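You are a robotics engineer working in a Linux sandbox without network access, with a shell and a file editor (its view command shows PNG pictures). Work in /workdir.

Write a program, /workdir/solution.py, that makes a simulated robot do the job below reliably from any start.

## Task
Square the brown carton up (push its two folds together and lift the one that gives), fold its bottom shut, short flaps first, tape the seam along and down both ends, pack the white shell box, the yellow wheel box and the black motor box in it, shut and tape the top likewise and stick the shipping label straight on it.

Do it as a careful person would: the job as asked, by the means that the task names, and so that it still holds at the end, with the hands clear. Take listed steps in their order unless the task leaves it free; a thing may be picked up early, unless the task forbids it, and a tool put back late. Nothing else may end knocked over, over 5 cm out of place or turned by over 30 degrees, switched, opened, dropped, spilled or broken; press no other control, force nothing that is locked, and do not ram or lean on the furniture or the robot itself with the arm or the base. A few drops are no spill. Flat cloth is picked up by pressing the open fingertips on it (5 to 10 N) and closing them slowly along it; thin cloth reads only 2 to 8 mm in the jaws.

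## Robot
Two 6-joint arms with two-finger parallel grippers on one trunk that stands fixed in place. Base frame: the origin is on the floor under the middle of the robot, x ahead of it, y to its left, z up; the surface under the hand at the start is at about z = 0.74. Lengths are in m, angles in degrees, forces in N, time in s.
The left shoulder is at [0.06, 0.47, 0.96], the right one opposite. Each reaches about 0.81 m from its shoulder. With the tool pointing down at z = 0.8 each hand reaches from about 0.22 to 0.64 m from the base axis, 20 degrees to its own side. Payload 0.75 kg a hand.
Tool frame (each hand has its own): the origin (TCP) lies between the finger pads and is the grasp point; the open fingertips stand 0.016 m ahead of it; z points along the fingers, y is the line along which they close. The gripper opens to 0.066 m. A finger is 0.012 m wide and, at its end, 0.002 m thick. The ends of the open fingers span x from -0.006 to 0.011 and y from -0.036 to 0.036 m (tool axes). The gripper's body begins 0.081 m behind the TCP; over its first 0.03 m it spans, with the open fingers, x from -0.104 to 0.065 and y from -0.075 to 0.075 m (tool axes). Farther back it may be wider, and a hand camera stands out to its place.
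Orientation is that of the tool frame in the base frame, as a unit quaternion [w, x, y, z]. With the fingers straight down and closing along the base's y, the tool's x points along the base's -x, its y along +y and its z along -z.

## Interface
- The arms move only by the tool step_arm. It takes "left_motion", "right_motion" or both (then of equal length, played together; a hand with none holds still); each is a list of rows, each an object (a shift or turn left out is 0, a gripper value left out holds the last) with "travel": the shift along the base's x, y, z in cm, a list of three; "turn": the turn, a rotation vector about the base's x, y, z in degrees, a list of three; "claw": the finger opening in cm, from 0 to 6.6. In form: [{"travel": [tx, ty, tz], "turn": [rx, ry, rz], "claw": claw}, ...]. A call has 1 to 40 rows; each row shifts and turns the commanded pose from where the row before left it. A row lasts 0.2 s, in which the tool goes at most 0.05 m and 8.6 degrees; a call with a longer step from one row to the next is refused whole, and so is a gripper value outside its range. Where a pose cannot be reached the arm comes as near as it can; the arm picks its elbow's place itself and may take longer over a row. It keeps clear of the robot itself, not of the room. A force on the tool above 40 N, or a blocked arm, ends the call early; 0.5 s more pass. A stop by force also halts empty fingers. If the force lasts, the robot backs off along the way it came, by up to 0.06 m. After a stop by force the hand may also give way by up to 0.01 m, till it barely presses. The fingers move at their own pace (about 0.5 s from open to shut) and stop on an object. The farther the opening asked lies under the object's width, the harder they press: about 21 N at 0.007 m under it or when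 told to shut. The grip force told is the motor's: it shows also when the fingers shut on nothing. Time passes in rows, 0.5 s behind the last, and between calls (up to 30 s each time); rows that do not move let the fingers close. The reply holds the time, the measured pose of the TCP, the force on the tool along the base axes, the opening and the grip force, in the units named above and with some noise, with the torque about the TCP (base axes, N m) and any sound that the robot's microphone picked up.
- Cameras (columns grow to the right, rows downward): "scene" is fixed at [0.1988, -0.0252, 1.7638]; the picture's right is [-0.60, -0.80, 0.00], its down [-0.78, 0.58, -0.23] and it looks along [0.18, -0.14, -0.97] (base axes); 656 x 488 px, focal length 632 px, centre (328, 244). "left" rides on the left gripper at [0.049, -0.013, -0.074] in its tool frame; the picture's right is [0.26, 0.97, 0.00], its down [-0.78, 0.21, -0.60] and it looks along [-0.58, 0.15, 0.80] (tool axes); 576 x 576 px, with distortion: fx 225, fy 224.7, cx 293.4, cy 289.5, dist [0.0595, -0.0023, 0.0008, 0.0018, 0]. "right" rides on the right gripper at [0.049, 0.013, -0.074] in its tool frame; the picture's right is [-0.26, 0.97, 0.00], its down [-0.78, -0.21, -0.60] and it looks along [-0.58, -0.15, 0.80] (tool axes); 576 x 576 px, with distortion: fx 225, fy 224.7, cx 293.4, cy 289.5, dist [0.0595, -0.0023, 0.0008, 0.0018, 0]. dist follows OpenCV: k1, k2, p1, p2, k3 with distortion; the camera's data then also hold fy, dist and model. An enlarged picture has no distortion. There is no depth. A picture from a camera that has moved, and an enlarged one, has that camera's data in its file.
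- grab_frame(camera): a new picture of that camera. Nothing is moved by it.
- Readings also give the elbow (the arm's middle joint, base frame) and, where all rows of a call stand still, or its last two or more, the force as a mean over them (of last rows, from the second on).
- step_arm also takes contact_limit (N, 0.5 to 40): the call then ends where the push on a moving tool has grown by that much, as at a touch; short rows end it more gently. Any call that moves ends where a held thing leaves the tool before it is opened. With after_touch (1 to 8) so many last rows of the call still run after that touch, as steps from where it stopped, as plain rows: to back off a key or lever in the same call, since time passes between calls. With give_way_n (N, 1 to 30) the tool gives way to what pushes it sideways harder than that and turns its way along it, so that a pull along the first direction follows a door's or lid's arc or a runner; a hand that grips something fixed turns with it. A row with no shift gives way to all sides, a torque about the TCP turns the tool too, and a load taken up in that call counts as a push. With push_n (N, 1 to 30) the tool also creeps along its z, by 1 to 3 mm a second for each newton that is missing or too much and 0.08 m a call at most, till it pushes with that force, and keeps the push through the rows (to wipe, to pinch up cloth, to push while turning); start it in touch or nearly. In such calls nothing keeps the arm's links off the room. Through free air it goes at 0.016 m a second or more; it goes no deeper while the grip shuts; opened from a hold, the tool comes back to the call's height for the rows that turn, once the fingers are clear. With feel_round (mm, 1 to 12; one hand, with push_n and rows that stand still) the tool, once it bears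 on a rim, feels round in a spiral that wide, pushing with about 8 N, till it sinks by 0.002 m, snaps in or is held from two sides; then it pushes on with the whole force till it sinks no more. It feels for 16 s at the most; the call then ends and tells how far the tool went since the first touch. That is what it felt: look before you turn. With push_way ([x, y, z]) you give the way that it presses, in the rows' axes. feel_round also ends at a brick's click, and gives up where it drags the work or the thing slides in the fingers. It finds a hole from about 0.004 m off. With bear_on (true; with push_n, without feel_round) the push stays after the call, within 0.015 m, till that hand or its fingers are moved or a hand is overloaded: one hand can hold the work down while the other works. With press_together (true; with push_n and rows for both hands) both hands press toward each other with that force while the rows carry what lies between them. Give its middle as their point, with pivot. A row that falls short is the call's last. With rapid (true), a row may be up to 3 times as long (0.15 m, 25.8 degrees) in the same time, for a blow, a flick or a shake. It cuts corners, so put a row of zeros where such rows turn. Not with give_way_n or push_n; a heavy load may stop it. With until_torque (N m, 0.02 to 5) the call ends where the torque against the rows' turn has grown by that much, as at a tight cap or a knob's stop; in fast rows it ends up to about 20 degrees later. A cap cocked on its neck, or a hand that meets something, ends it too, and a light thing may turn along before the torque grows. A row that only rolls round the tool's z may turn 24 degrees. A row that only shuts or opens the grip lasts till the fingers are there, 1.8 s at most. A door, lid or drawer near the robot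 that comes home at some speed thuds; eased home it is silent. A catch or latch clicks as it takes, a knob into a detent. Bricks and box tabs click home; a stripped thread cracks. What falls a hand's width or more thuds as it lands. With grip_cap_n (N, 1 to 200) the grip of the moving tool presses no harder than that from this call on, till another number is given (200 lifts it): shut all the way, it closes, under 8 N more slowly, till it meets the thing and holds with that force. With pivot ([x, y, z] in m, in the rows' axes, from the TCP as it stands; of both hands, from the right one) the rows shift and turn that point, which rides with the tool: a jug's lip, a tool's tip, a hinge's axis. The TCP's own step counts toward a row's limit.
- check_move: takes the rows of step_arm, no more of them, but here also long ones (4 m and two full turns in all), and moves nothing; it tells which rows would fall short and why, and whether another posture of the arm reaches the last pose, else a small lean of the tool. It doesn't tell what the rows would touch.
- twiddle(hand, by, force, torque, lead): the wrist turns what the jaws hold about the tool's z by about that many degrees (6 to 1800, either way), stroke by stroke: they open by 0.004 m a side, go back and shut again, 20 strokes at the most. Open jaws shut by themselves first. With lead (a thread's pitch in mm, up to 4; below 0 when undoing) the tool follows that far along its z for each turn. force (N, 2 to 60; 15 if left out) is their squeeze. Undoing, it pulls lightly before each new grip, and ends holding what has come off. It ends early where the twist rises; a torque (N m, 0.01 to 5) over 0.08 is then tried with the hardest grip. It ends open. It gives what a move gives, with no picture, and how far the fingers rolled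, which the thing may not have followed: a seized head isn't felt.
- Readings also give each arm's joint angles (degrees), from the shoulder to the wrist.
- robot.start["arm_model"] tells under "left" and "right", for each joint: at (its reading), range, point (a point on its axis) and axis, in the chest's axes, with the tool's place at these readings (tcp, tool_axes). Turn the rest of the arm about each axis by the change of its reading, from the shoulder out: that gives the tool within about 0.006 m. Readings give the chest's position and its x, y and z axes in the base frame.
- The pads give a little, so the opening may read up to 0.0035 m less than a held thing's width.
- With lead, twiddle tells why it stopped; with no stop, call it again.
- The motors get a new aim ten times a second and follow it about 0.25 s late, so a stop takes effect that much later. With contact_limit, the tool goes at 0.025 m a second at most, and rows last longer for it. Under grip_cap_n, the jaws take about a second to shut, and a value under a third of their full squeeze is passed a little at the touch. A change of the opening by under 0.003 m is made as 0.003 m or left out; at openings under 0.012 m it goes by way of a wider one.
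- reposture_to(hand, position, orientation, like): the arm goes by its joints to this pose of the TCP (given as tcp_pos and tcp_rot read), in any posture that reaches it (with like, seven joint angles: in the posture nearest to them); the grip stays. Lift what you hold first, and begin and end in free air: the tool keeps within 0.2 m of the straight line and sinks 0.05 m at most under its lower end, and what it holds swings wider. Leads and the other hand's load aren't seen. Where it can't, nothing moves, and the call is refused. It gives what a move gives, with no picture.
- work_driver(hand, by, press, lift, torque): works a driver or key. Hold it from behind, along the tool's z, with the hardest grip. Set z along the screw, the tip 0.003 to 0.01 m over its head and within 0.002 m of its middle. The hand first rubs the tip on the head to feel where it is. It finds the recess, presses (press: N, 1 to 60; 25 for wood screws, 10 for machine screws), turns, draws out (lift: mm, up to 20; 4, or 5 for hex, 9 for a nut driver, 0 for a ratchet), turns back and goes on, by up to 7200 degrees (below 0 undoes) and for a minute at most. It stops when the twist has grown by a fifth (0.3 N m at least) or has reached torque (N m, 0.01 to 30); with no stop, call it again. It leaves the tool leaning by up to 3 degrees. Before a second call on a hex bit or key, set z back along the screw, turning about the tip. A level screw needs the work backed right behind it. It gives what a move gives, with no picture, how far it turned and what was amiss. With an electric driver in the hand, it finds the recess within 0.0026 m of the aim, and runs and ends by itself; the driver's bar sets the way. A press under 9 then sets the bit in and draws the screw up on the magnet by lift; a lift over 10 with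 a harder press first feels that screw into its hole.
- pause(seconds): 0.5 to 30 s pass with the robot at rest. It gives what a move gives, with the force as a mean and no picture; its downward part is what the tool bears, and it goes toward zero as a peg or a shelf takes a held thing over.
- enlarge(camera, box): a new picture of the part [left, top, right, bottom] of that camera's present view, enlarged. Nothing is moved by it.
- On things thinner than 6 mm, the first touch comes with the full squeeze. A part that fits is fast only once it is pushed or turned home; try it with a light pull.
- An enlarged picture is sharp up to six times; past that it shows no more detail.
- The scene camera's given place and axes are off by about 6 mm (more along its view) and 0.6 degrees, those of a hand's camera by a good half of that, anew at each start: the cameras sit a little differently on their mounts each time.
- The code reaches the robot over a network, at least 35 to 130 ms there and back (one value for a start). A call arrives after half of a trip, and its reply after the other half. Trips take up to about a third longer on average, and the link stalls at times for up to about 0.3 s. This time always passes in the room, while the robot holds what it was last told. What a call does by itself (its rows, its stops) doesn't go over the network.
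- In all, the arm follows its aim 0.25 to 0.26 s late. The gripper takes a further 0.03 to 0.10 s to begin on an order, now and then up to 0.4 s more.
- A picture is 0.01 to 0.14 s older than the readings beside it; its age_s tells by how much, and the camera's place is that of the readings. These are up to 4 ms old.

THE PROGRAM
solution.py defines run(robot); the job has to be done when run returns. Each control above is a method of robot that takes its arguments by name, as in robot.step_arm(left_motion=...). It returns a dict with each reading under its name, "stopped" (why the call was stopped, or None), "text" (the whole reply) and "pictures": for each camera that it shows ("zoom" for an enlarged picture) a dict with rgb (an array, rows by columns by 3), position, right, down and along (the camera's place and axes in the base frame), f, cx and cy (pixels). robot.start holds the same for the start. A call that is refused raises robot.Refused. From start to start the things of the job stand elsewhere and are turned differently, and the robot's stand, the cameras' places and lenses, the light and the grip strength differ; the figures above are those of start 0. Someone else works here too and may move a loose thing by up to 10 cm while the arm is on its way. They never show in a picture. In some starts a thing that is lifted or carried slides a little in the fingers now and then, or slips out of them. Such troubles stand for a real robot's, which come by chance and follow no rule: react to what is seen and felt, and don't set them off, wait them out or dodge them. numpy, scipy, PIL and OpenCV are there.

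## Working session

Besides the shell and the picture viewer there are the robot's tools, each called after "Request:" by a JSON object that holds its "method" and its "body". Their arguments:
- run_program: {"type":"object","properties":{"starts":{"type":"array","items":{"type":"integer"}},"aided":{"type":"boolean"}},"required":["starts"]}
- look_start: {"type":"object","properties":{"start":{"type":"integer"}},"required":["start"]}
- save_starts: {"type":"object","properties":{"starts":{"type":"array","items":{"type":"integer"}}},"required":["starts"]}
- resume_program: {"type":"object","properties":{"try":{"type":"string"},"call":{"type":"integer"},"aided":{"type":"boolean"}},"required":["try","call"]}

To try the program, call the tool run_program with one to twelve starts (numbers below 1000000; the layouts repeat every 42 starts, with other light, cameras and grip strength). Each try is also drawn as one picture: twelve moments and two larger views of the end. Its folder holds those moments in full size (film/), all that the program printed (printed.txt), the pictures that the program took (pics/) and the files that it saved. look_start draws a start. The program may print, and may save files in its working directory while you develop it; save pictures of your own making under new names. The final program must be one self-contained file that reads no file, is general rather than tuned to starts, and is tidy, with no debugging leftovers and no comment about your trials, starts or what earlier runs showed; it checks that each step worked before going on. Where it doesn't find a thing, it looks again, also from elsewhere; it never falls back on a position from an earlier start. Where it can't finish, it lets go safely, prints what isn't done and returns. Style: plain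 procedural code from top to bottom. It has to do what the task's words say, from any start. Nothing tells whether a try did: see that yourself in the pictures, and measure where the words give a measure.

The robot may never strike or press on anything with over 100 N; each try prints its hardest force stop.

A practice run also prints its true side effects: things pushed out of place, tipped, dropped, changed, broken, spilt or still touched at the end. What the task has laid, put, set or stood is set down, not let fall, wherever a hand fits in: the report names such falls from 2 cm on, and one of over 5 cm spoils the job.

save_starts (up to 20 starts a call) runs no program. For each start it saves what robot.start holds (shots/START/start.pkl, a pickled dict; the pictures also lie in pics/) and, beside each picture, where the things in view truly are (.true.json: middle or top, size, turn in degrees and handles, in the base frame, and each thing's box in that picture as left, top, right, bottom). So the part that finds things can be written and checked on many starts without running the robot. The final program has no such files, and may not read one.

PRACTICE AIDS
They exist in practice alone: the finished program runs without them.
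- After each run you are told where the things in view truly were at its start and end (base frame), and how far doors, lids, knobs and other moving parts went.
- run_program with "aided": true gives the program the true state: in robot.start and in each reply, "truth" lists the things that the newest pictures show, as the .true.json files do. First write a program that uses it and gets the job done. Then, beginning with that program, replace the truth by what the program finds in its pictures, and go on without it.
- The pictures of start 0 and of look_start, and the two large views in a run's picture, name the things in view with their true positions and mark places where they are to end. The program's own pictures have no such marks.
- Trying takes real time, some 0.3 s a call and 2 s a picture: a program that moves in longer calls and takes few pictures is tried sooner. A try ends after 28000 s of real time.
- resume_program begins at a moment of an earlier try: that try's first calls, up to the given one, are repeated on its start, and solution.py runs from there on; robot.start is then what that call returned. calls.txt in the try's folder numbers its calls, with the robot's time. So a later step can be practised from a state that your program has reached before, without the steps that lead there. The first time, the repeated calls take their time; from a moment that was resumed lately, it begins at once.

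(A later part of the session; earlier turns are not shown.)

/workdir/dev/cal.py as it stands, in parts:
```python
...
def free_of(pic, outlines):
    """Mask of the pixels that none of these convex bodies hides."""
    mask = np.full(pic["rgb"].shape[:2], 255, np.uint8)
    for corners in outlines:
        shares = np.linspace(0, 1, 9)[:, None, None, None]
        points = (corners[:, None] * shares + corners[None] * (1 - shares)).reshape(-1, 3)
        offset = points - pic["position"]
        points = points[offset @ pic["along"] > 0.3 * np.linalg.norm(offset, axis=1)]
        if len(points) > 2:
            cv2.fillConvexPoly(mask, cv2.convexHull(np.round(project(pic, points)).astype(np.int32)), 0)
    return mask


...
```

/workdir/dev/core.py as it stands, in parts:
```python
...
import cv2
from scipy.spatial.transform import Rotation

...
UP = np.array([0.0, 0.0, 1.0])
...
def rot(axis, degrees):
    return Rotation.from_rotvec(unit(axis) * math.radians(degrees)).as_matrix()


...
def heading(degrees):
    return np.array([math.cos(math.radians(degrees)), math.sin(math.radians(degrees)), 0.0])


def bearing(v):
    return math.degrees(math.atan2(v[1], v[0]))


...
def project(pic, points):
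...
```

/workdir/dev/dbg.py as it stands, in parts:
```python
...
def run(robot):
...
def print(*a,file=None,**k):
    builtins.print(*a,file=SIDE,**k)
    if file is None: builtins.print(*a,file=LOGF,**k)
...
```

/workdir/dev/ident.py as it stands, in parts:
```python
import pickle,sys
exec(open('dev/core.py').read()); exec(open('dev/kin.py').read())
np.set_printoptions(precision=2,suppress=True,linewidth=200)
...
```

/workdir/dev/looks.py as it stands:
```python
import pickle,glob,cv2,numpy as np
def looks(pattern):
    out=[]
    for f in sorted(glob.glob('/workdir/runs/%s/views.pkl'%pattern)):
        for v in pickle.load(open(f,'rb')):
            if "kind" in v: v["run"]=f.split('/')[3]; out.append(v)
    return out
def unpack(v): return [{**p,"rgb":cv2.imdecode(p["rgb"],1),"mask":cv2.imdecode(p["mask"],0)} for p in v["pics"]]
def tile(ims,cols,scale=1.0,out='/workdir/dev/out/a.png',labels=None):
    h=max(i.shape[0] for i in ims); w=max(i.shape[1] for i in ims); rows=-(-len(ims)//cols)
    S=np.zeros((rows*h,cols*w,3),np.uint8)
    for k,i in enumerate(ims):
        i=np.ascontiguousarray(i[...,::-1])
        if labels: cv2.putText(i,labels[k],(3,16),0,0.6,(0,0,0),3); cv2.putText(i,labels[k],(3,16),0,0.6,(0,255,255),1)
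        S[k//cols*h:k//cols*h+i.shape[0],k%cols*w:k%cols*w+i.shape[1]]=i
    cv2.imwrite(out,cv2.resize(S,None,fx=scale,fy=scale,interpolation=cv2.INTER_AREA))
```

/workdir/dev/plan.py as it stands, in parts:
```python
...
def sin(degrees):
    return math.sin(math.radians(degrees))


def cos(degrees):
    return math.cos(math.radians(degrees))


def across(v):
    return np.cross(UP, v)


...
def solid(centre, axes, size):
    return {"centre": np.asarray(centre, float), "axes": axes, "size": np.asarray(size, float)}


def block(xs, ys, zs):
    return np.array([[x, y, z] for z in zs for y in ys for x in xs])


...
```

View /workdir/dev/out/a.png

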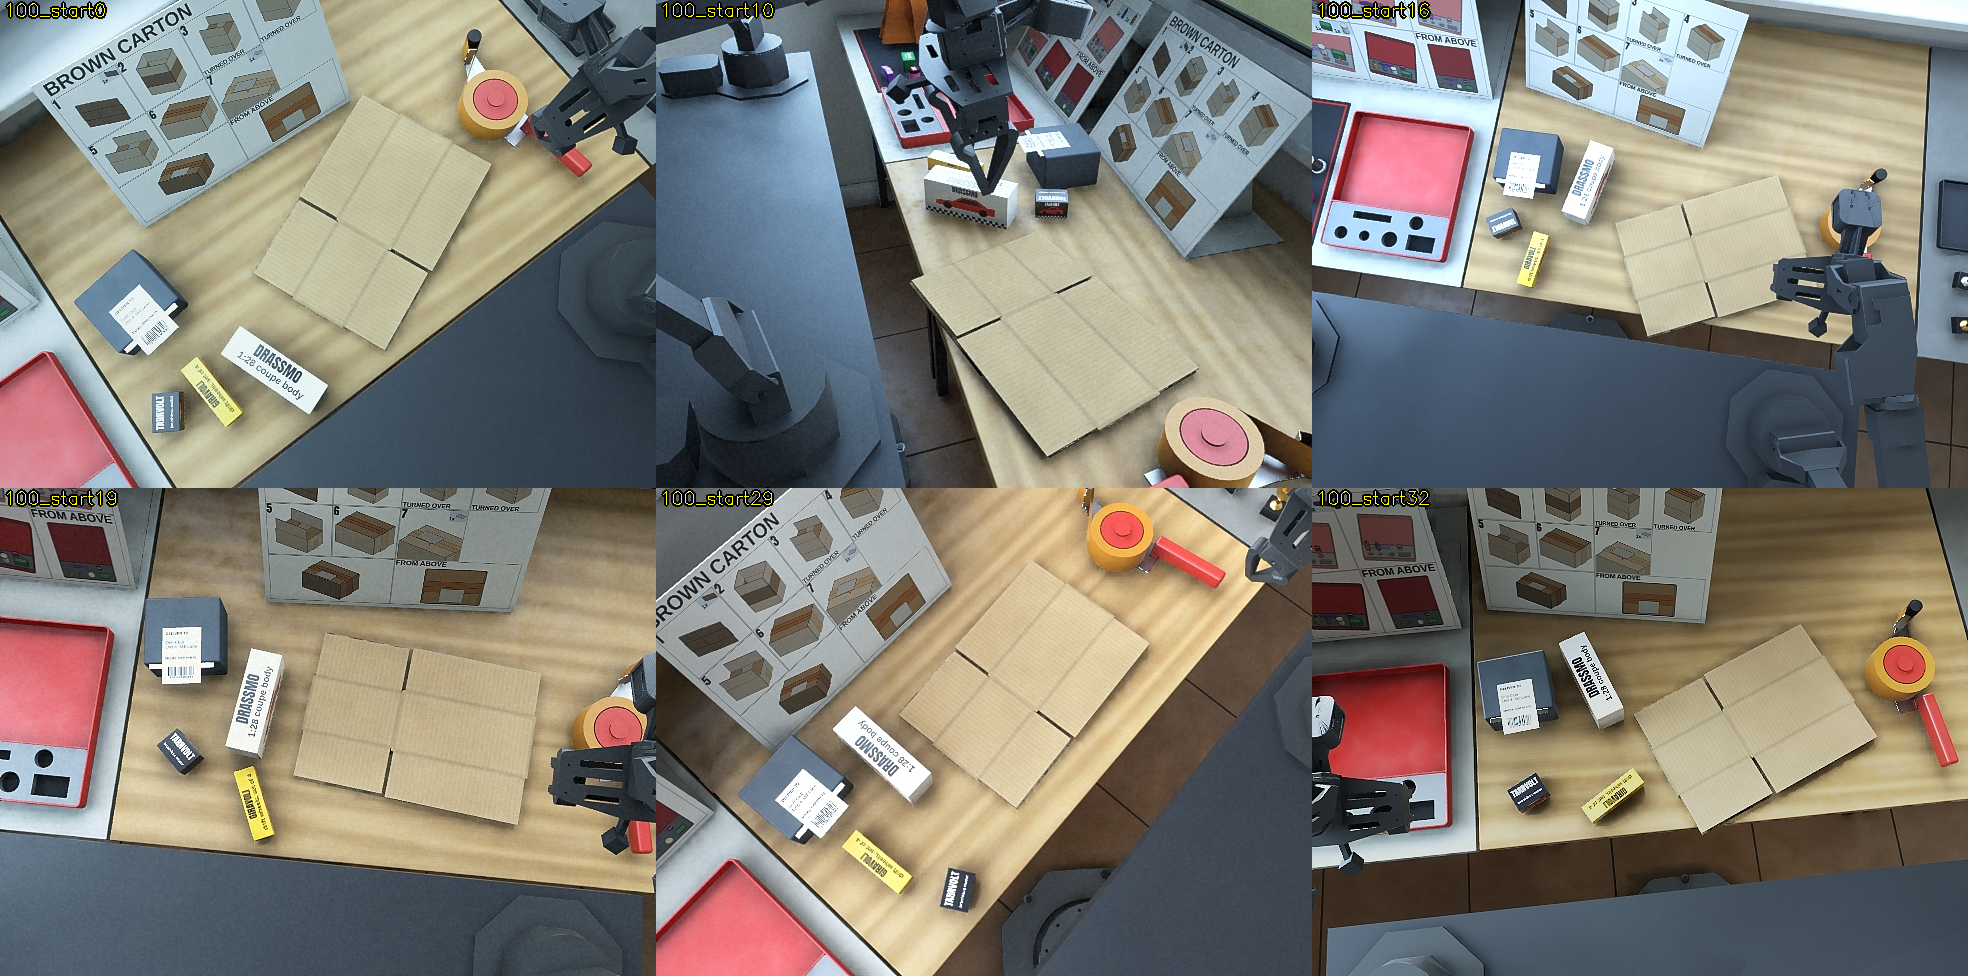

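```bash
cd /workdir; cat > /tmp/v1.py <<'E'
import sys; sys.path.insert(0,'/workdir/dev')
from looks import *
L=looks('100_start0')
C=[v for v in L if v['kind']=='carton']
print([(v['call'],v['posture']) for v in C])
ims=[];lab=[]
for v in [C[0],C[4],C[5],C[6],C[7],C[8]]:
    for p in unpack(v):
        im=p['rgb'].copy(); im[p['mask']==0]=im[p['mask']==0]//2+[60,0,0]; ims.append(im); lab.append(str(v['call']))
tile(ims,4,0.85,labels=lab)
E
python3 /tmp/v1.py
```

```text
[(63, 'lying'), (78, 'lying'), (94, 'lying'), (109, 'lying'), (128, 'lying'), (148, 'standing'), (158, 'standing'), (178, 'standing'), (194, 'standing')]
```

View /workdir/dev/out/a.png

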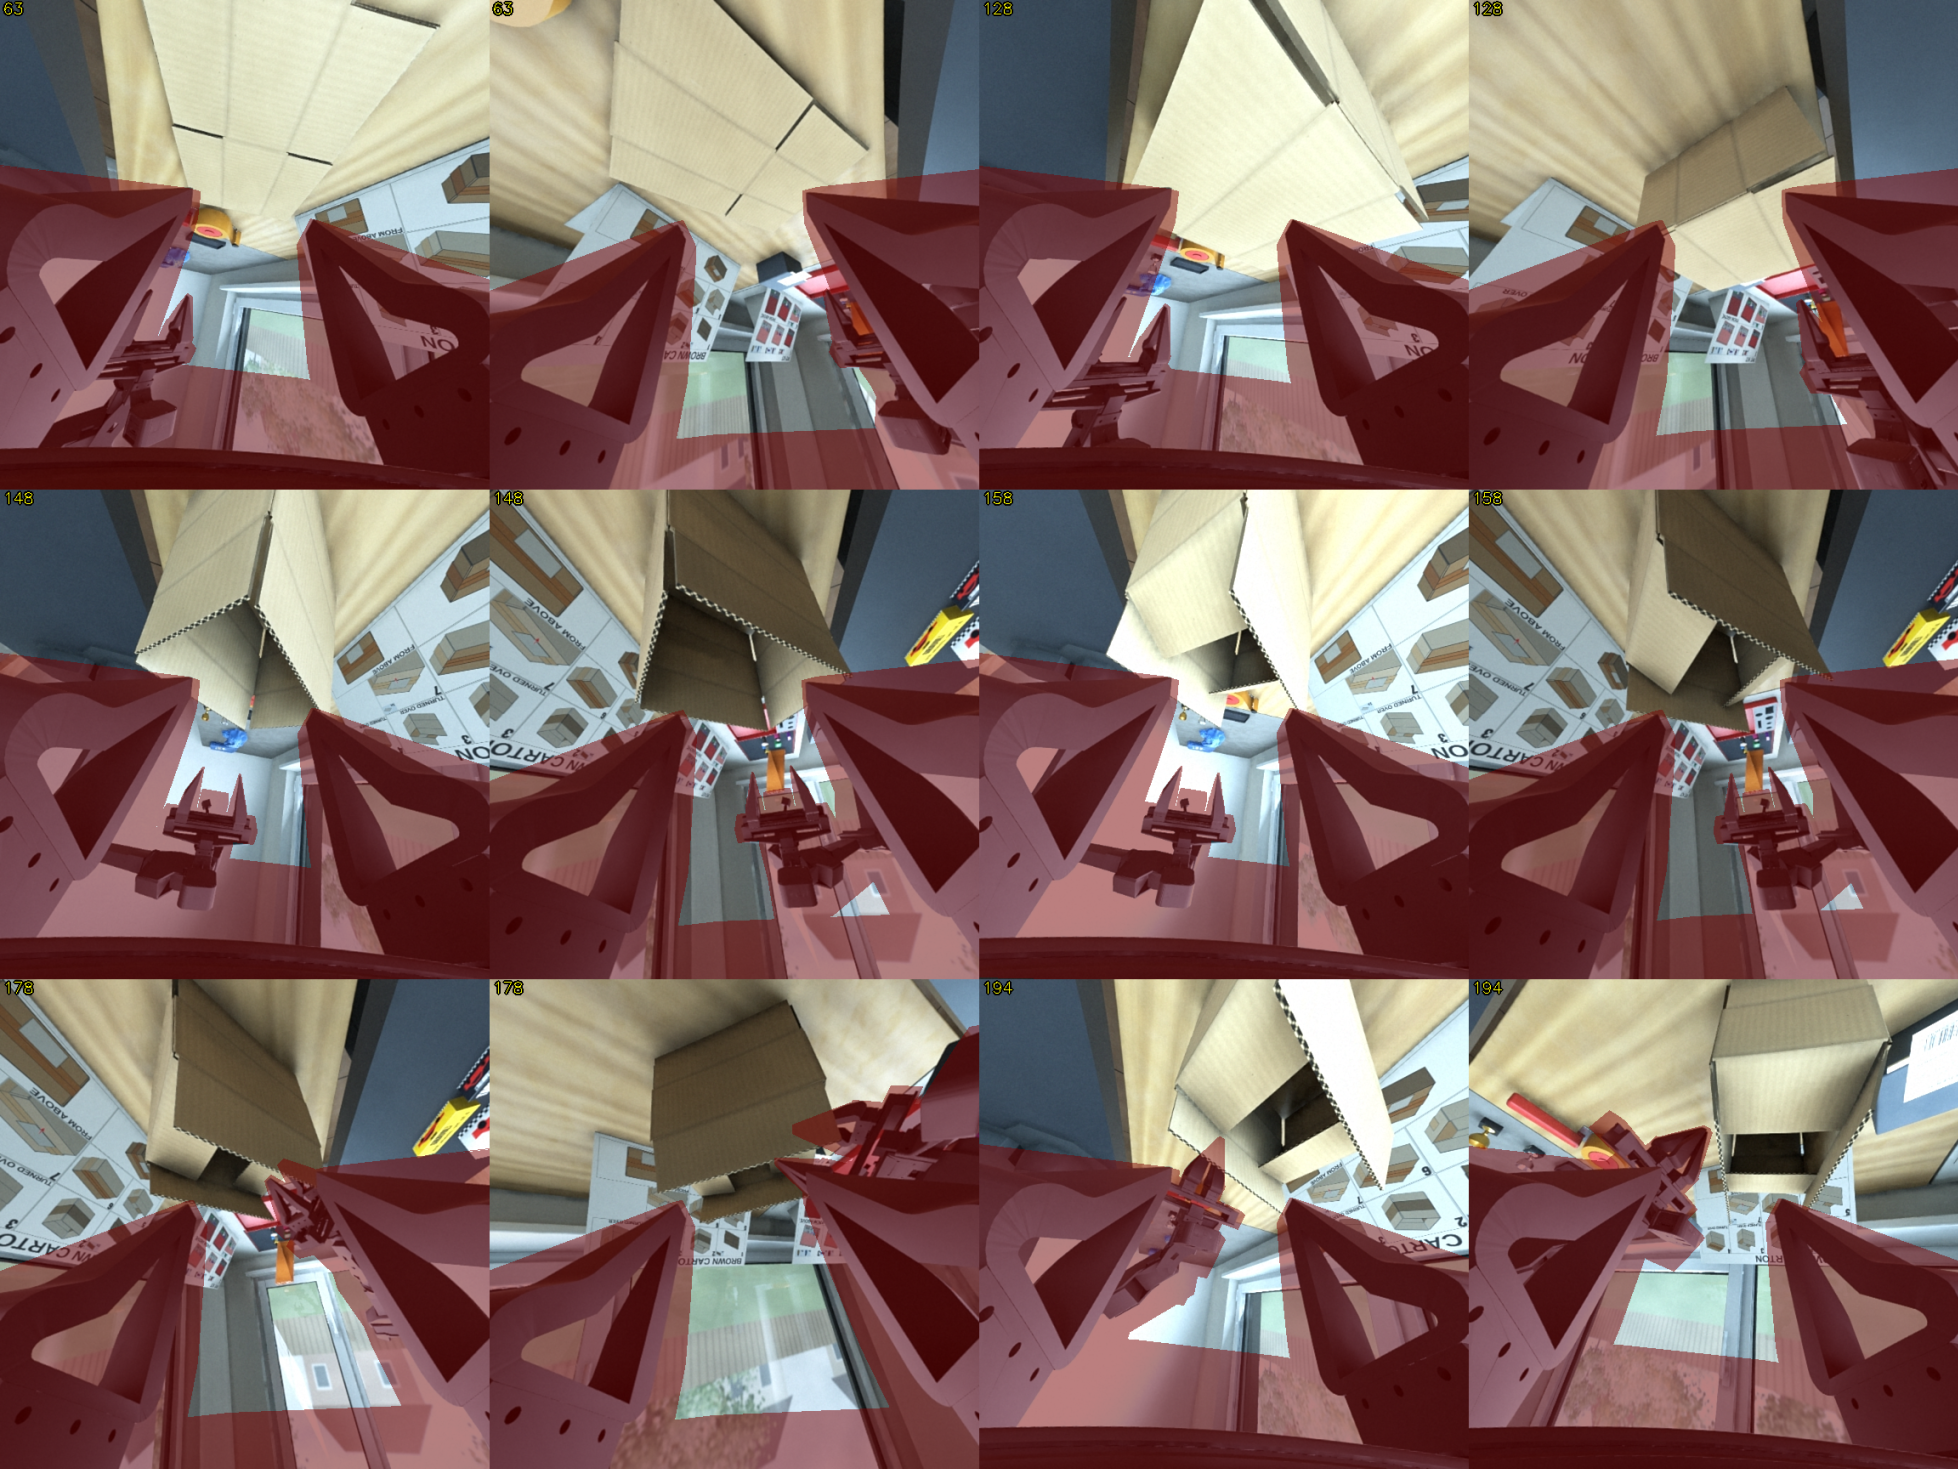

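```bash
cd /workdir; cat > /tmp/g1.py <<'E'
import sys; sys.path.insert(0,'/workdir/dev')
from looks import *
from core import *
np.set_printoptions(precision=4,suppress=True,linewidth=200)
L=looks('100_*')+looks('098_*')
rows={'long':[], 'short':[]}; seen=set()
for v in L:
    T={t['name'][13:]:t for t in v['truth'] if t['name'].startswith('brown carton') and 'centre' in t}
    if '' not in T or abs(T['']['centre'][2]-0.866)>0.002: continue
    for side in ('left','right','front','back'):
        w=T.get(side+' wall') if side!='front' else T['']
        f=T.get(side+' bottom flap')
        if w and f and 'now' in f:
            d=np.array(f['centre'])-w['centre']; rows['long' if side in('front','back') else 'short'].append((f['now'],np.hypot(*d[:2])*np.sign(f['now']+1e-9),abs(d[2])))
for k,r in rows.items():
    r=np.unique(np.array(r),axis=0); a=np.radians(r[:,0]); 
    # in = e + L sin - o cos ; up = h + L cos + o sin
    A=np.vstack([np.c_[np.ones_like(a),0*a,np.sin(a),-np.cos(a)],np.c_[0*a,np.ones_like(a),np.cos(a),np.sin(a)]]); b=np.r_[r[:,1],r[:,2]]
    x=np.linalg.lstsq(A,b,rcond=None)[0]; print(k,len(r),x,np.std(A@x-b))
for t in L[0]['truth']:
    print({k:v for k,v in t.items() if k not in('box',)})
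E
python3 /tmp/g1.py | cut -c1-260 | head -24
```

```text
long 49 [-0.0002  0.0512  0.038  -0.0002] 0.00043580672823868735
short 43 [ 0.0001  0.0471  0.0382 -0.0001] 0.00037517030105831925
{'name': 'brown carton', 'centre': [0.361, -0.189, 0.742], 'size': [0.22, 0.101, 0.004], 'yaw': -67.0, 'tilt': 0, 'foot_top_z': [0.74, 0.743]}
{'name': 'white shell box', 'centre': [0.282, 0.018, 0.774], 'size': [0.16, 0.05, 0.068], 'yaw': -160.0, 'tilt': 0, 'foot_top_z': [0.74, 0.808]}
{'name': 'brown carton inside', 'top': [0.32, -0.206, 0.818], 'size': [0.208, 0.138], 'yaw': -67.0}
{'name': 'yellow wheel box', 'centre': [0.316, 0.117, 0.755], 'size': [0.112, 0.032, 0.03], 'yaw': 4.0, 'tilt': 0, 'foot_top_z': [0.74, 0.77]}
{'name': 'black motor box', 'centre': [0.331, 0.189, 0.758], 'size': [0.058, 0.042, 0.036], 'yaw': -32.0, 'tilt': 0, 'foot_top_z': [0.74, 0.776]}
{'name': 'shipping label', 'centre': [0.459, 0.133, 0.815], 'size': [0.06, 0.09, 0.0], 'yaw': -82.0, 'tilt': 0, 'foot_top_z': [0.814, 0.816]}
{'name': 'label feeder', 'centre': [0.496, 0.138, 0.777], 'size': [0.12, 0.118, 0.075], 'yaw': -82.0, 'tilt': 0, 'foot_top_z': [0.74, 0.815]}
{'name': 'brown carton back bottom flap', 'centre': [0.338, -0.361, 0.751], 'handles': [[0.325, -0.406, 0.751]], 'moves': 'turns', 'axis': [0.39, -0.92, 0.0], 'pivot': [0.373, -0.347, 0.751], 'now': 0.0, 'shut_open': [90.0, 0.0]}
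{'name': 'brown carton left top flap', 'centre': [0.426, -0.123, 0.748], 'handles': [[0.453, -0.112, 0.748]], 'moves': 'turns', 'axis': [-0.39, 0.92, -0.03], 'pivot': [0.391, -0.138, 0.748], 'now': 0.0, 'shut_open': [90.0, 0.0]}
{'name': 'red tote', 'centre': [0.375, 0.42, 0.754], 'size': [0.26, 0.3, 0.028], 'yaw': -90.0, 'tilt': 0, 'foot_top_z': [0.74, 0.768]}
{'name': 'red tape gun', 'centre': [0.389, -0.549, 0.769], 'size': [0.307, 0.125, 0.058], 'yaw': 7.0, 'tilt': 0, 'foot_top_z': [0.74, 0.798], 'handles': [[0.298, -0.578, 0.769]]}
{'name': 'brown carton back wall', 'centre': [0.42, -0.327, 0.751], 'moves': 'turns', 'axis': [-0.92, -0.39, 0.0], 'pivot': [0.463, -0.428, 0.749], 'now': 178.0, 'shut_open': [90.0, 0.0]}
{'name': 'brown carton left wall', 'centre': [0.348, -0.156, 0.748], 'moves': 'turns', 'axis': [-0.92, -0.39, 0.0], 'pivot': [0.377, -0.225, 0.749], 'now': 2.0, 'shut_open': [90.0, 0.0]}
{'name': 'brown carton front top flap', 'centre': [0.443, -0.154, 0.742], 'handles': [[0.471, -0.142, 0.742]], 'moves': 'turns', 'axis': [0.39, -0.92, 0.0], 'pivot': [0.408, -0.169, 0.742], 'now': 0.0, 'shut_open': [90.0, 0.0]}
{'name': 'brown carton front bottom flap', 'centre': [0.28, -0.223, 0.742], 'handles': [[0.238, -0.202, 0.742]], 'moves': 'turns', 'axis': [-0.39, 0.92, 0.0], 'pivot': [0.315, -0.209, 0.742], 'now': 0.0, 'shut_open': [90.0, 0.0]}
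{'name': 'brown carton left bottom flap', 'centre': [0.269, -0.19, 0.748], 'handles': [[0.251, -0.223, 0.749]], 'moves': 'turns', 'axis': [0.39, -0.92, 0.03], 'pivot': [0.305, -0.175, 0.748], 'now': 0.0, 'shut_open': [90.0, 0.0]}
```

```bash
cd /workdir; cat > dev/fit.py <<'E'


TURNS = 12  # directions in which edges are told apart
CUBE_EDGES = np.array([(i, i | bit) for i in range(8) for bit in (1, 2, 4) if not i & bit])
DICE = np.random.default_rng(0)


def corners(thing):
    return thing["centre"] + block(*[(-half, half) for half in thing["size"] / 2]) @ thing["axes"].T


def wired(solids):
    """A shape: its edges, and the bodies that may hide them."""
    bodies = np.array([corners(thing) for thing in solids])
    return bodies[:, CUBE_EDGES].reshape(-1, 2, 3), bodies


def hidden(eye, points, bodies):
    sides = bodies[:, [1, 2, 4]] - bodies[:, :1]
    inverse, margin = np.linalg.inv(sides), 0.0004 / np.linalg.norm(sides, axis=2)
    start = np.einsum("ni,nij->nj", eye - bodies[:, 0], inverse)
    way = np.einsum("pi,nij->pnj", points - eye, inverse) + 1e-9
    one, two = (margin - start) / way, (1 - margin - start) / way
    enter, leave = np.minimum(one, two).max(-1), np.maximum(one, two).min(-1)
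    return ((enter < np.minimum(leave, 1)) & (leave > 0)).any(1)


def edge_maps(pic):
    """How much each pixel looks like a straight edge, for each direction: sharp, and blurred in two steps."""
    if "edges" not in pic:
        light = np.log(pic["rgb"].astype(np.float32) + 15) @ np.float32([[0.3, 0.8], [0.5, 0.4], [0.2, -1.2]])
        u, v = np.meshgrid(*[np.arange(-8.0, 9)] * 2)
        energies = []
        for angle in np.arange(TURNS) * 180 / TURNS:
            along, aside = u * cos(angle) + v * sin(angle), v * cos(angle) - u * sin(angle)
            kernel = aside * np.exp(-0.5 * ((along / 3.2) ** 2 + (aside / 0.85) ** 2))
            steps = cv2.filter2D(light, -1, kernel / np.abs(kernel).sum()) ** 2
            energies.append(steps[..., 0] + steps[..., 1])
        around = cv2.GaussianBlur(np.mean(energies, 0), (0, 0), 2.5) + 0.004 ** 2
        free = cv2.erode(pic["mask"], np.ones((5, 5), np.uint8), borderValue=0) > 0
        sharp = [free * (np.sqrt(energy / around) / 3 - 0.2) for energy in energies]
        pic["edges"] = [np.vstack([cv2.GaussianBlur(layer, (0, 0), blur) for layer in sharp]) for blur in (0.3, 1.2, 2.5)]
    return pic["edges"]


def traced(shape, x, spread, pic, screens):
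    """Pixels along the shape's visible edges, how they move with its numbers, and where their direction's map begins."""
    edges, bodies = shape(x)
    lengths = np.linalg.norm(np.diff(project(pic, edges), axis=1)[:, 0], axis=1)
    counts = np.where(np.linalg.norm(edges[:, 1] - edges[:, 0], axis=1) > 0.005, np.minimum(lengths / 5 + 1, 60), 0).astype(int)
    which = np.repeat(np.arange(len(edges)), counts)
    share = ((np.arange(len(which)) - (np.cumsum(counts) - counts)[which] + 0.5) / counts[which])[:, None]

    def points(edges, onward=0.0):
        return edges[which, 0] + (share + onward) * (edges[which, 1] - edges[which, 0])

    pixels, (height, width) = project(pic, points(edges)), pic["mask"].shape
    seen = ((pixels > 2) & (pixels < [width - 2, height - 2])).all(1)
    seen[seen] = pic["mask"][tuple(pixels[seen, ::-1].astype(int).T)] > 0
    seen[seen] = ~hidden(pic["position"], points(edges)[seen], np.array([*bodies, *map(corners, screens)]))
    which, share, pixels = which[seen], share[seen], pixels[seen]
    slopes = np.array([(project(pic, points(shape(x + 0.1 * step)[0])) - pixels) / 0.1 for step in np.diag(spread)])
    du, dv = (project(pic, points(edges, 0.01)) - pixels).T
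    return pixels - 0.5, slopes, np.round(np.arctan2(dv, du) / np.pi * TURNS) % TURNS * height


def agreement(trace, pic, blur, steps):
    """For each step in the shape's numbers: how much of an edge there is at each traced pixel."""
    pixels, slopes, first_row = trace
    if not len(pixels):
        return np.zeros((len(steps), 0))
    u, v = [pixels[:, k] + steps @ slopes[..., k] for k in (0, 1)]
    v = first_row + np.clip(v, 0, len(pic["mask"]) - 1)
    return cv2.remap(edge_maps(pic)[blur], u.astype(np.float32), v.astype(np.float32), cv2.INTER_LINEAR)


def fit(shape, guess, spread, pics, screens=()):
    """The numbers, near the guess, with which a shape's edges match the pictures best; and how well they do, up to 1."""
    guess, spread = np.array(guess, float), np.array(spread, float)
    x = guess
    for scale, blur in ((1, 2), (0.4, 1), (0.15, 0)):
        traces = [traced(shape, x, spread, pic, screens) for pic in pics]
        count = sum(len(trace[0]) for trace in traces) + 20

        def worth(steps):
            found = sum(agreement(trace, pic, blur, steps).sum(1) for trace, pic in zip(traces, pics))
            return found / count - 0.002 * np.sum((steps + (x - guess) / spread) ** 2, axis=1)

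        steps = DICE.normal(size=(1500 if scale == 1 else 200, len(x))) * scale
        steps[0] = 0
        for shrink in 0.6 ** np.arange(1, 9):
            best = steps[np.argsort(-worth(steps))[:20]]
            mixed = DICE.choice(best[:8], 200) + 0.6 * (DICE.choice(best, 200) - DICE.choice(best, 200))
            jumps = DICE.normal(size=mixed.shape) * scale * np.where(DICE.random(mixed.shape) < 0.7 / len(x), 1, 0.2 * shrink)
            steps = np.vstack([best, mixed + jumps])
        quality, x = worth(best[:1])[0], x + best[0] * spread
    return x, quality
E
cat > dev/shapes.py <<'E'


BOARD = 0.0035


def carton_from(x, posture):
    """A carton's state from its numbers: place, bearing, the angle between its walls, and those of its flaps."""
    axes = rot(UP, x[3]) @ rot([1, 0, 0], 90 if posture == "lying" else 0)
    return {"middle": np.array(x[:3]), "axes": axes, "shear": x[4], "flaps": np.array(x[5:9])}


def carton_boards(carton, far=(0, 0, 0, 0)):
    lengthwise, slope = np.array([1.0, 0, 0]), heading(carton["shear"])
    parts = []
    for k, (crease, way, width, half) in enumerate(((0.11 * lengthwise, slope, 0.15, 0.047), (-0.11 * lengthwise, -slope, 0.15, 0.047),
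                                                    (0.075 * slope, -lengthwise, 0.22, 0.0512), (-0.075 * slope, lengthwise, 0.22, 0.0512))):
        out = -across(way)
        middle = crease + BOARD / 2 * out
        parts.append((middle, [way, out, UP], (width, BOARD, 2 * half)))
        for end, angle in ((UP, carton["flaps"][k]), (-UP, far[k])):
            onward = cos(angle) * end - sin(angle) * out
            parts.append((middle + half * end + 0.038 * onward, [way, np.cross(onward, way), onward], (width - FLAP_GAP[k], BOARD, 0.076)))
    return [solid(carton["middle"] + carton["axes"] @ centre, carton["axes"] @ np.transpose(axes), size) for centre, axes, size in parts]
FLAP_GAP=(0.008,0.008,0.0,0.0)
E
cat > dev/pt.py <<'E'
import sys,time,pickle; sys.path.insert(0,'/workdir/dev')
exec("".join(open('/workdir/dev/%s.py'%p).read() for p in "core kin plan close cal look boxes flat fit shapes".split()))
from looks import *
np.set_printoptions(precision=3,suppress=True,linewidth=200)
def draw(pic,shape,x,screens=(),up=2,colour=(0,255,0)):
    im=cv2.resize(pic["rgb"],None,fx=up,fy=up,interpolation=cv2.INTER_CUBIC)
    px=traced(shape,np.array(x,float),np.ones(len(x))*1e-3,pic,screens)[0]+0.5
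    for u,v in px: cv2.circle(im,(int(round((u*up-0.5)*16)),int(round((v*up-0.5)*16))),12,colour,-1,cv2.LINE_AA,4)
    return im
def numbers(c): return np.r_[c["middle"],bearing(c["axes"][:,0]),c["shear"],np.nan_to_num(c["flaps"])]
E
cat > /tmp/t1.py <<'E'
exec(open('/workdir/dev/pt.py').read())
L=looks('100_start0'); C=[v for v in L if v['kind']=='carton']
ims=[]
for v in [C[0],C[5],C[6]]:
    pics=unpack(v); t=numbers(v['true']); shape=lambda x: wired(carton_boards(carton_from(x,v['posture'])))
    t0=time.time(); [edge_maps(p) for p in pics]; t1=time.time()
    flat=t[4]<5
    x,q=fit(shape,t,[.01,.01,.003,3]+([.01]*5 if flat else [4,8,8,8,8]),pics); print(v['call'],(x-t)*[1e3,1e3,1e3,1,1,1,1,1,1],q,t1-t0,time.time()-t1)
    ims+=[draw(p,shape,x)[:600,150:1000] for p in pics]
tile(ims,2)
E
python3 /tmp/t1.py
```

```text
63 [11.344  3.647 -1.065  1.06   0.001 -0.    -0.     0.001 -0.   ] 0.3467063266730348 3.7577972412109375 0.2152843475341797
148 [ 8.961  3.973  0.071  0.409  0.2   -0.348 -0.191 -1.474  0.979] 0.33117464353580356 3.742522954940796 0.28145360946655273
158 [ 9.343  3.881 -0.686  0.382  0.174  0.308  0.423 -1.664  0.915] 0.35293500199378186 3.529670238494873 0.33795881271362305
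```

View /workdir/dev/out/a.png

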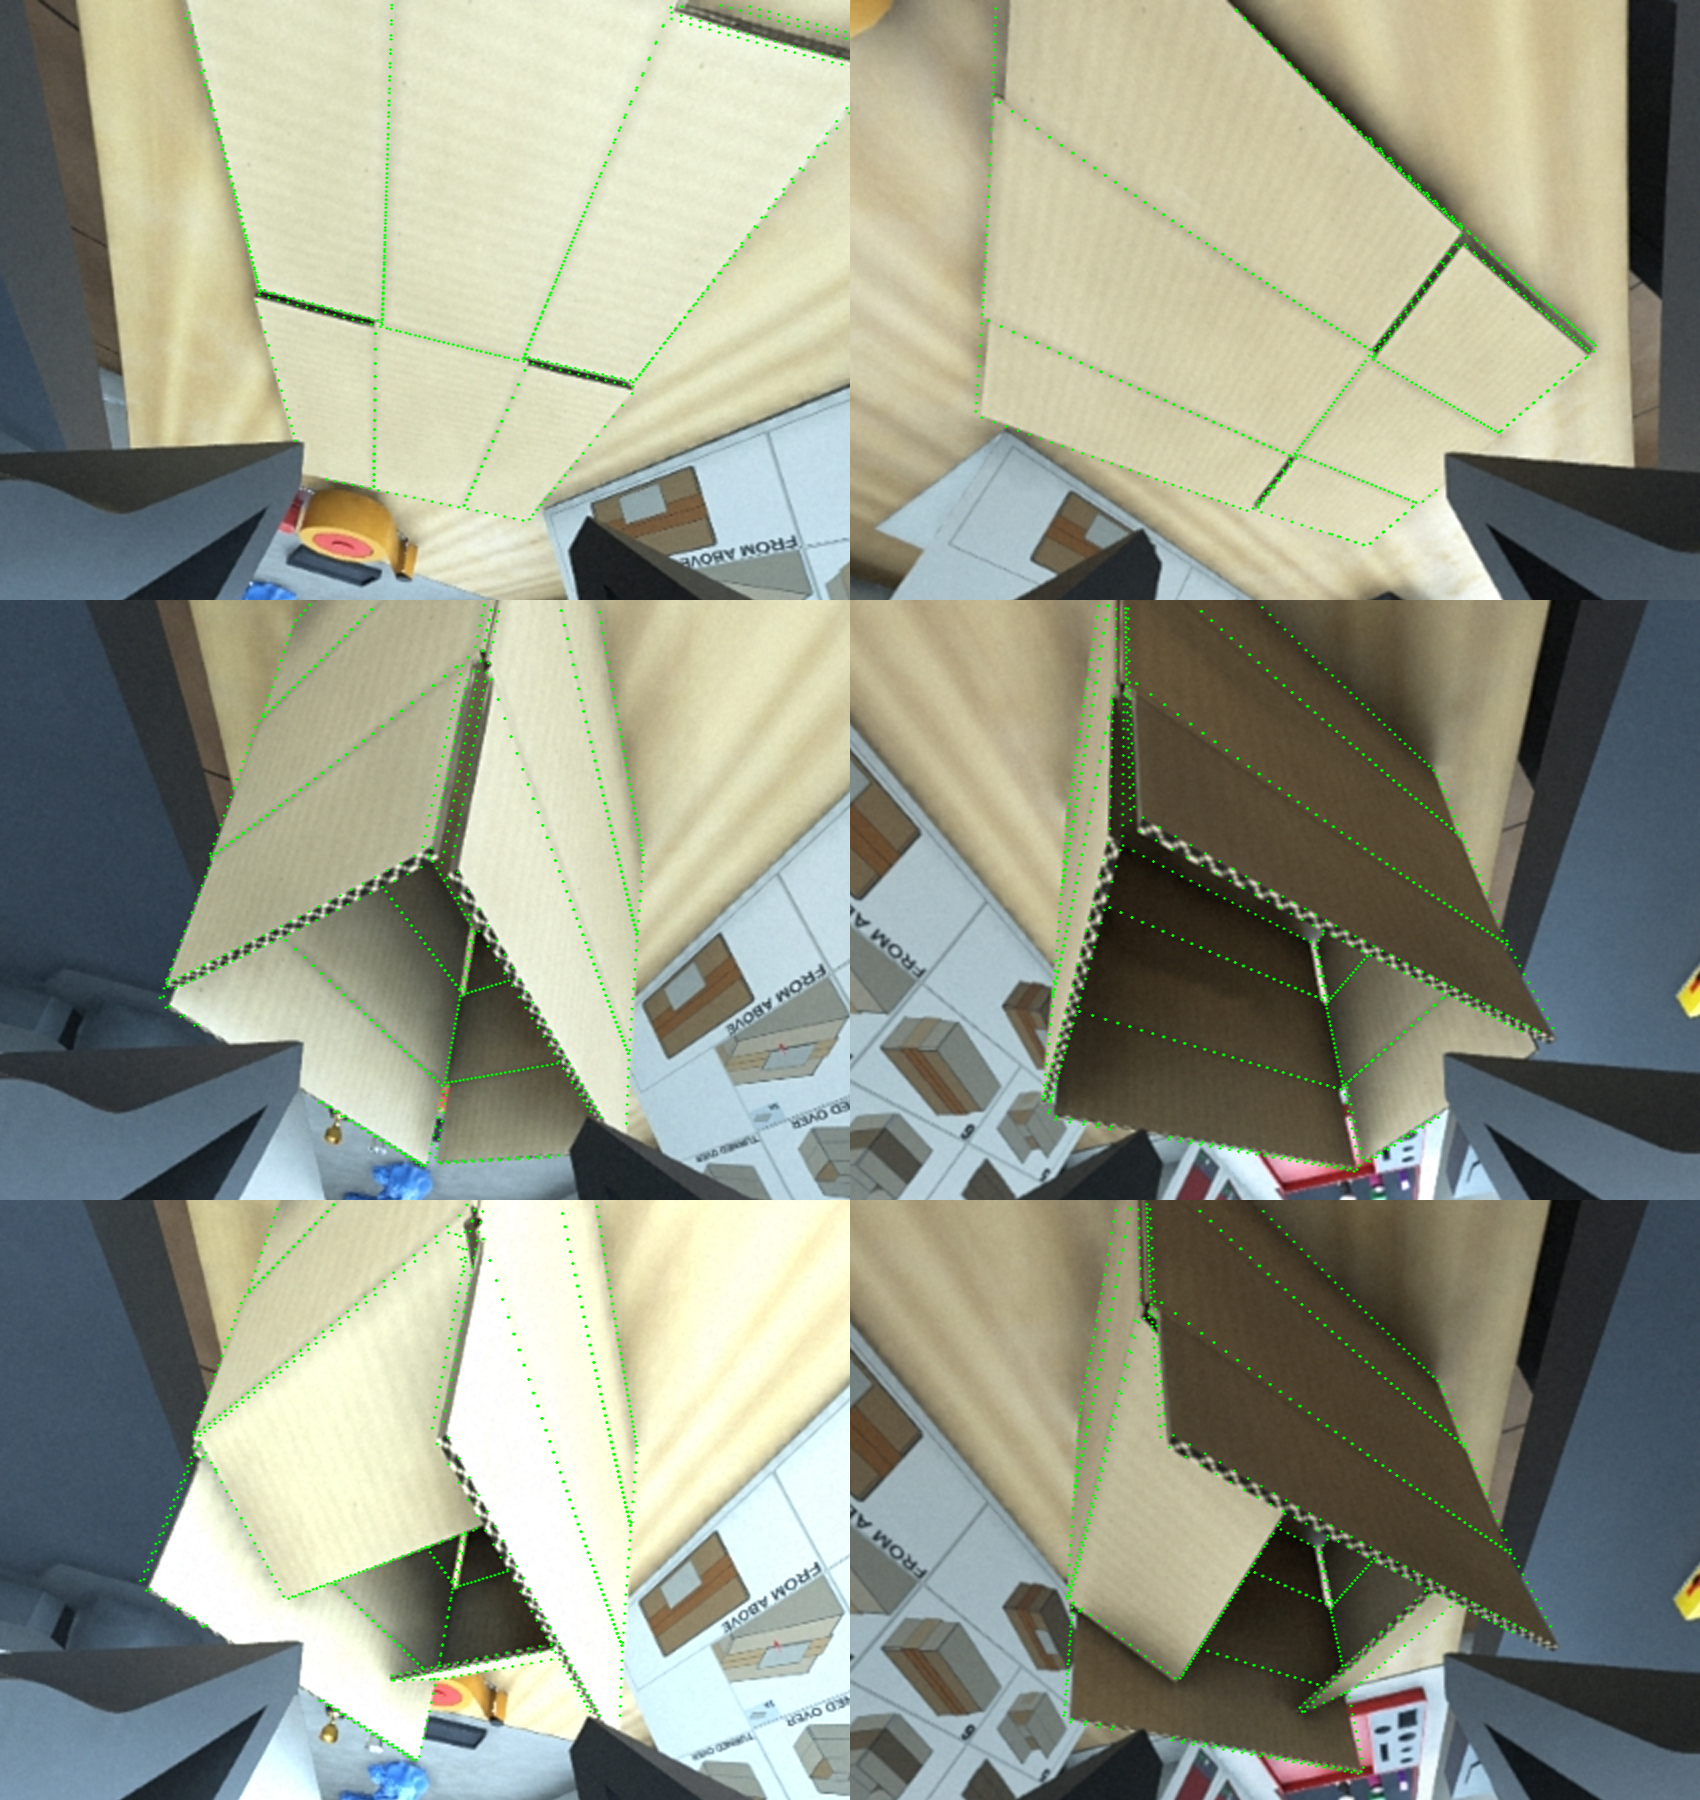

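```bash
cd /workdir; cat > /tmp/t2.py <<'E'
exec(open('/workdir/dev/pt.py').read())
import cProfile,pstats
L=looks('100_start0'); C=[v for v in L if v['kind']=='carton']
p=unpack(C[0])[0]
print(cv2.getNumThreads())
cProfile.run('edge_maps(p)','/tmp/prof'); pstats.Stats('/tmp/prof').sort_stats('tottime').print_stats(5)
E
python3 /tmp/t2.py | tail -14 | cut -c1-150; uptime
```

```text
         400 function calls in 1.892 seconds

   Ordered by: internal time
   List reduced from 53 to 5 due to restriction <5>

   ncalls  tottime  percall  cumtime  percall filename:lineno(function)
       12    1.592    0.133    1.592    0.133 {filter2D}
       39    0.070    0.002    0.070    0.002 {built-in method numpy.asanyarray}
       37    0.037    0.001    0.037    0.001 {GaussianBlur}
        1    0.031    0.031    1.891    1.891 <string>:995(edge_maps)


 16:42:44 up  9:03,  0 users,  load average: 0.17, 0.11, 0.16
```

```bash
cd /workdir; python3 - <<'E'
s=open('dev/fit.py').read()
a=s.index('        light = np.log'); b=s.index('    return pic["edges"]')
s=s[:a]+'''        light = np.log(pic["rgb"].astype(np.float32) + 15) @ np.complex64([0.3 + 0.8j, 0.5 + 0.4j, 0.2 - 1.2j])
        waves = fft.fft2(np.pad(light, 12, "edge"))
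        v, u = np.meshgrid(*[np.float32(2 * np.pi * fft.fftfreq(n)) for n in waves.shape], indexing="ij", sparse=True)
        steps = []
        for angle in np.arange(TURNS) * 180 / TURNS:
            along, aside = u * cos(angle) + v * sin(angle), v * cos(angle) - u * sin(angle)
            kernel = aside * np.exp(-0.5 * np.minimum((3.2 * along) ** 2 + (0.85 * aside) ** 2, 30))
            steps.append(np.abs(fft.ifft2(waves * kernel))[12:-12, 12:-12])
        around = np.sqrt(cv2.GaussianBlur(sum(step ** 2 for step in steps) / TURNS, (0, 0), 2.5) + 0.004 ** 2)
        free = cv2.erode(pic["mask"], np.ones((5, 5), np.uint8)) > 0
        sharp = np.vstack([free * (step / around / 3 - 0.2) for step in steps])
        pic["edges"] = [sharp] + [cv2.GaussianBlur(sharp, (0, 0), blur) for blur in (1.2, 2.5)]
'''+s[b:]
open('dev/fit.py','w').write(s)
s=open('dev/core.py').read().replace("from scipy.spatial","from scipy import fft\nfrom scipy.spatial"); open('dev/core.py','w').write(s)
E
python3 /tmp/t2.py | tail -12 | cut -c1-120
cat > /tmp/t1.py <<'E'
exec(open('/workdir/dev/pt.py').read())
L=looks('100_*'); C=[v for v in L if v['kind']=='carton' and v['true']['tilt']<2 and v['true']['shear']>60]
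def shape(x):
    global FLAP_GAP
    FLAP_GAP=(x[9],x[9],x[10],x[10]); return wired(carton_boards(carton_from(x,v['posture'])))
for v in C:
    pics=unpack(v); t=np.r_[numbers(v['true']),0.01,0.004]; t0=time.time()
    x,q=fit(shape,t,[.01,.01,.003,3,4,8,8,8,8,.004,.004],pics); print(v['run'][4:],v['call'],v['posture'][:3],np.round((x-t)*[1e3,1e3,1e3,1,1,1,1,1,1,1e3,1e3],1),"%.2f %.1fs"%(q,time.time()-t0))
E
python3 /tmp/t1.py
```

```text
   Ordered by: internal time
   List reduced from 94 to 5 due to restriction <5>

   ncalls  tottime  percall  cumtime  percall filename:lineno(function)
        3    0.196    0.065    0.196    0.065 {GaussianBlur}
        1    0.065    0.065    0.365    0.365 <string>:996(edge_maps)
       13    0.050    0.004    0.050    0.004 {built-in method scipy.fft._pocketfft.pypocketfft.c2c}
       13    0.002    0.000    0.002    0.000 <string>:1007(<genexpr>)


start0 128 lyi [10.6  4.3 -1.7  0.4  0.8 -0.   2.3 -1.7  1.2 -2.  -3.4] 0.39 0.7s
start0 148 sta [ 9.6  2.9  0.6  0.5  0.2  0.6 -1.3 -2.2  0.8 -2.4  1.9] 0.36 0.7s
start0 158 sta [ 9.5  3.8 -0.4  0.4  0.4 -2.2  0.8 -1.8  0.7 -1.8  1.4] 0.40 0.5s
start0 178 sta [10.6  5.7  0.9  0.5  0.2  0.9  1.   2.5 -1.8 -0.9  0.8] 0.39 0.5s
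start0 194 sta [ 8.8  5.3 -1.9  0.7  0.2 -0.7 -1.7 -0.9  0.6 -2.5  1.9] 0.37 0.6s
start19 138 lyi [ 2.7  4.5 -4.2  0.1  0.4 -0.8  2.4  1.3  1.  -3.3  3.8] 0.42 0.5s
start19 157 sta [ 1.8  2.7 -2.8  0.1  0.1  1.  -0.7 -1.5  0.5 -2.6 -0.9] 0.36 0.7s
start19 168 sta [ 0.9  3.1 -2.8  0.2  0.   0.2  0.1 -1.3  0.6 -0.7  2.5] 0.42 0.6s
start5 95 lyi [ 6.9 -4.  -1.  -0.3  0.5  0.5  1.8  3.7  0.8 -1.7  4.2] 0.39 0.5s
start5 110 sta [ 7.3 -3.3 -0.  -0.6  0.2 -0.8 -0.8  0.9 -0.8 -2.1 -1. ] 0.34 0.6s
start5 121 sta [ 7.3 -2.9 -0.7 -0.4  0.4  0.6 -0.2  1.  -0.8 -1.2  1.5] 0.35 0.6s
start5 139 sta [ 7.9 -4.3  2.3 -0.2  0.1 -0.5 -0.3  1.8 -1.3 -0.2  1.5] 0.36 0.5s
start5 154 sta [ 6.4 -5.5 -0.9 -0.1  0.1  0.5  0.7 -0.5  1.  -1.5  1.9] 0.37 0.6s
start5 170 sta [ 8.5 -3.8  1.6 -0.1  0.5 -0.4  1.4  2.2 -2.3 -0.2 -0.7] 0.42 0.6s
start5 259 sta [ 7.  -4.8  0.4 -0.4  0.8  1.4  0.1 -1.9  1.1 -2.3  2.7] 0.47 0.5s
```

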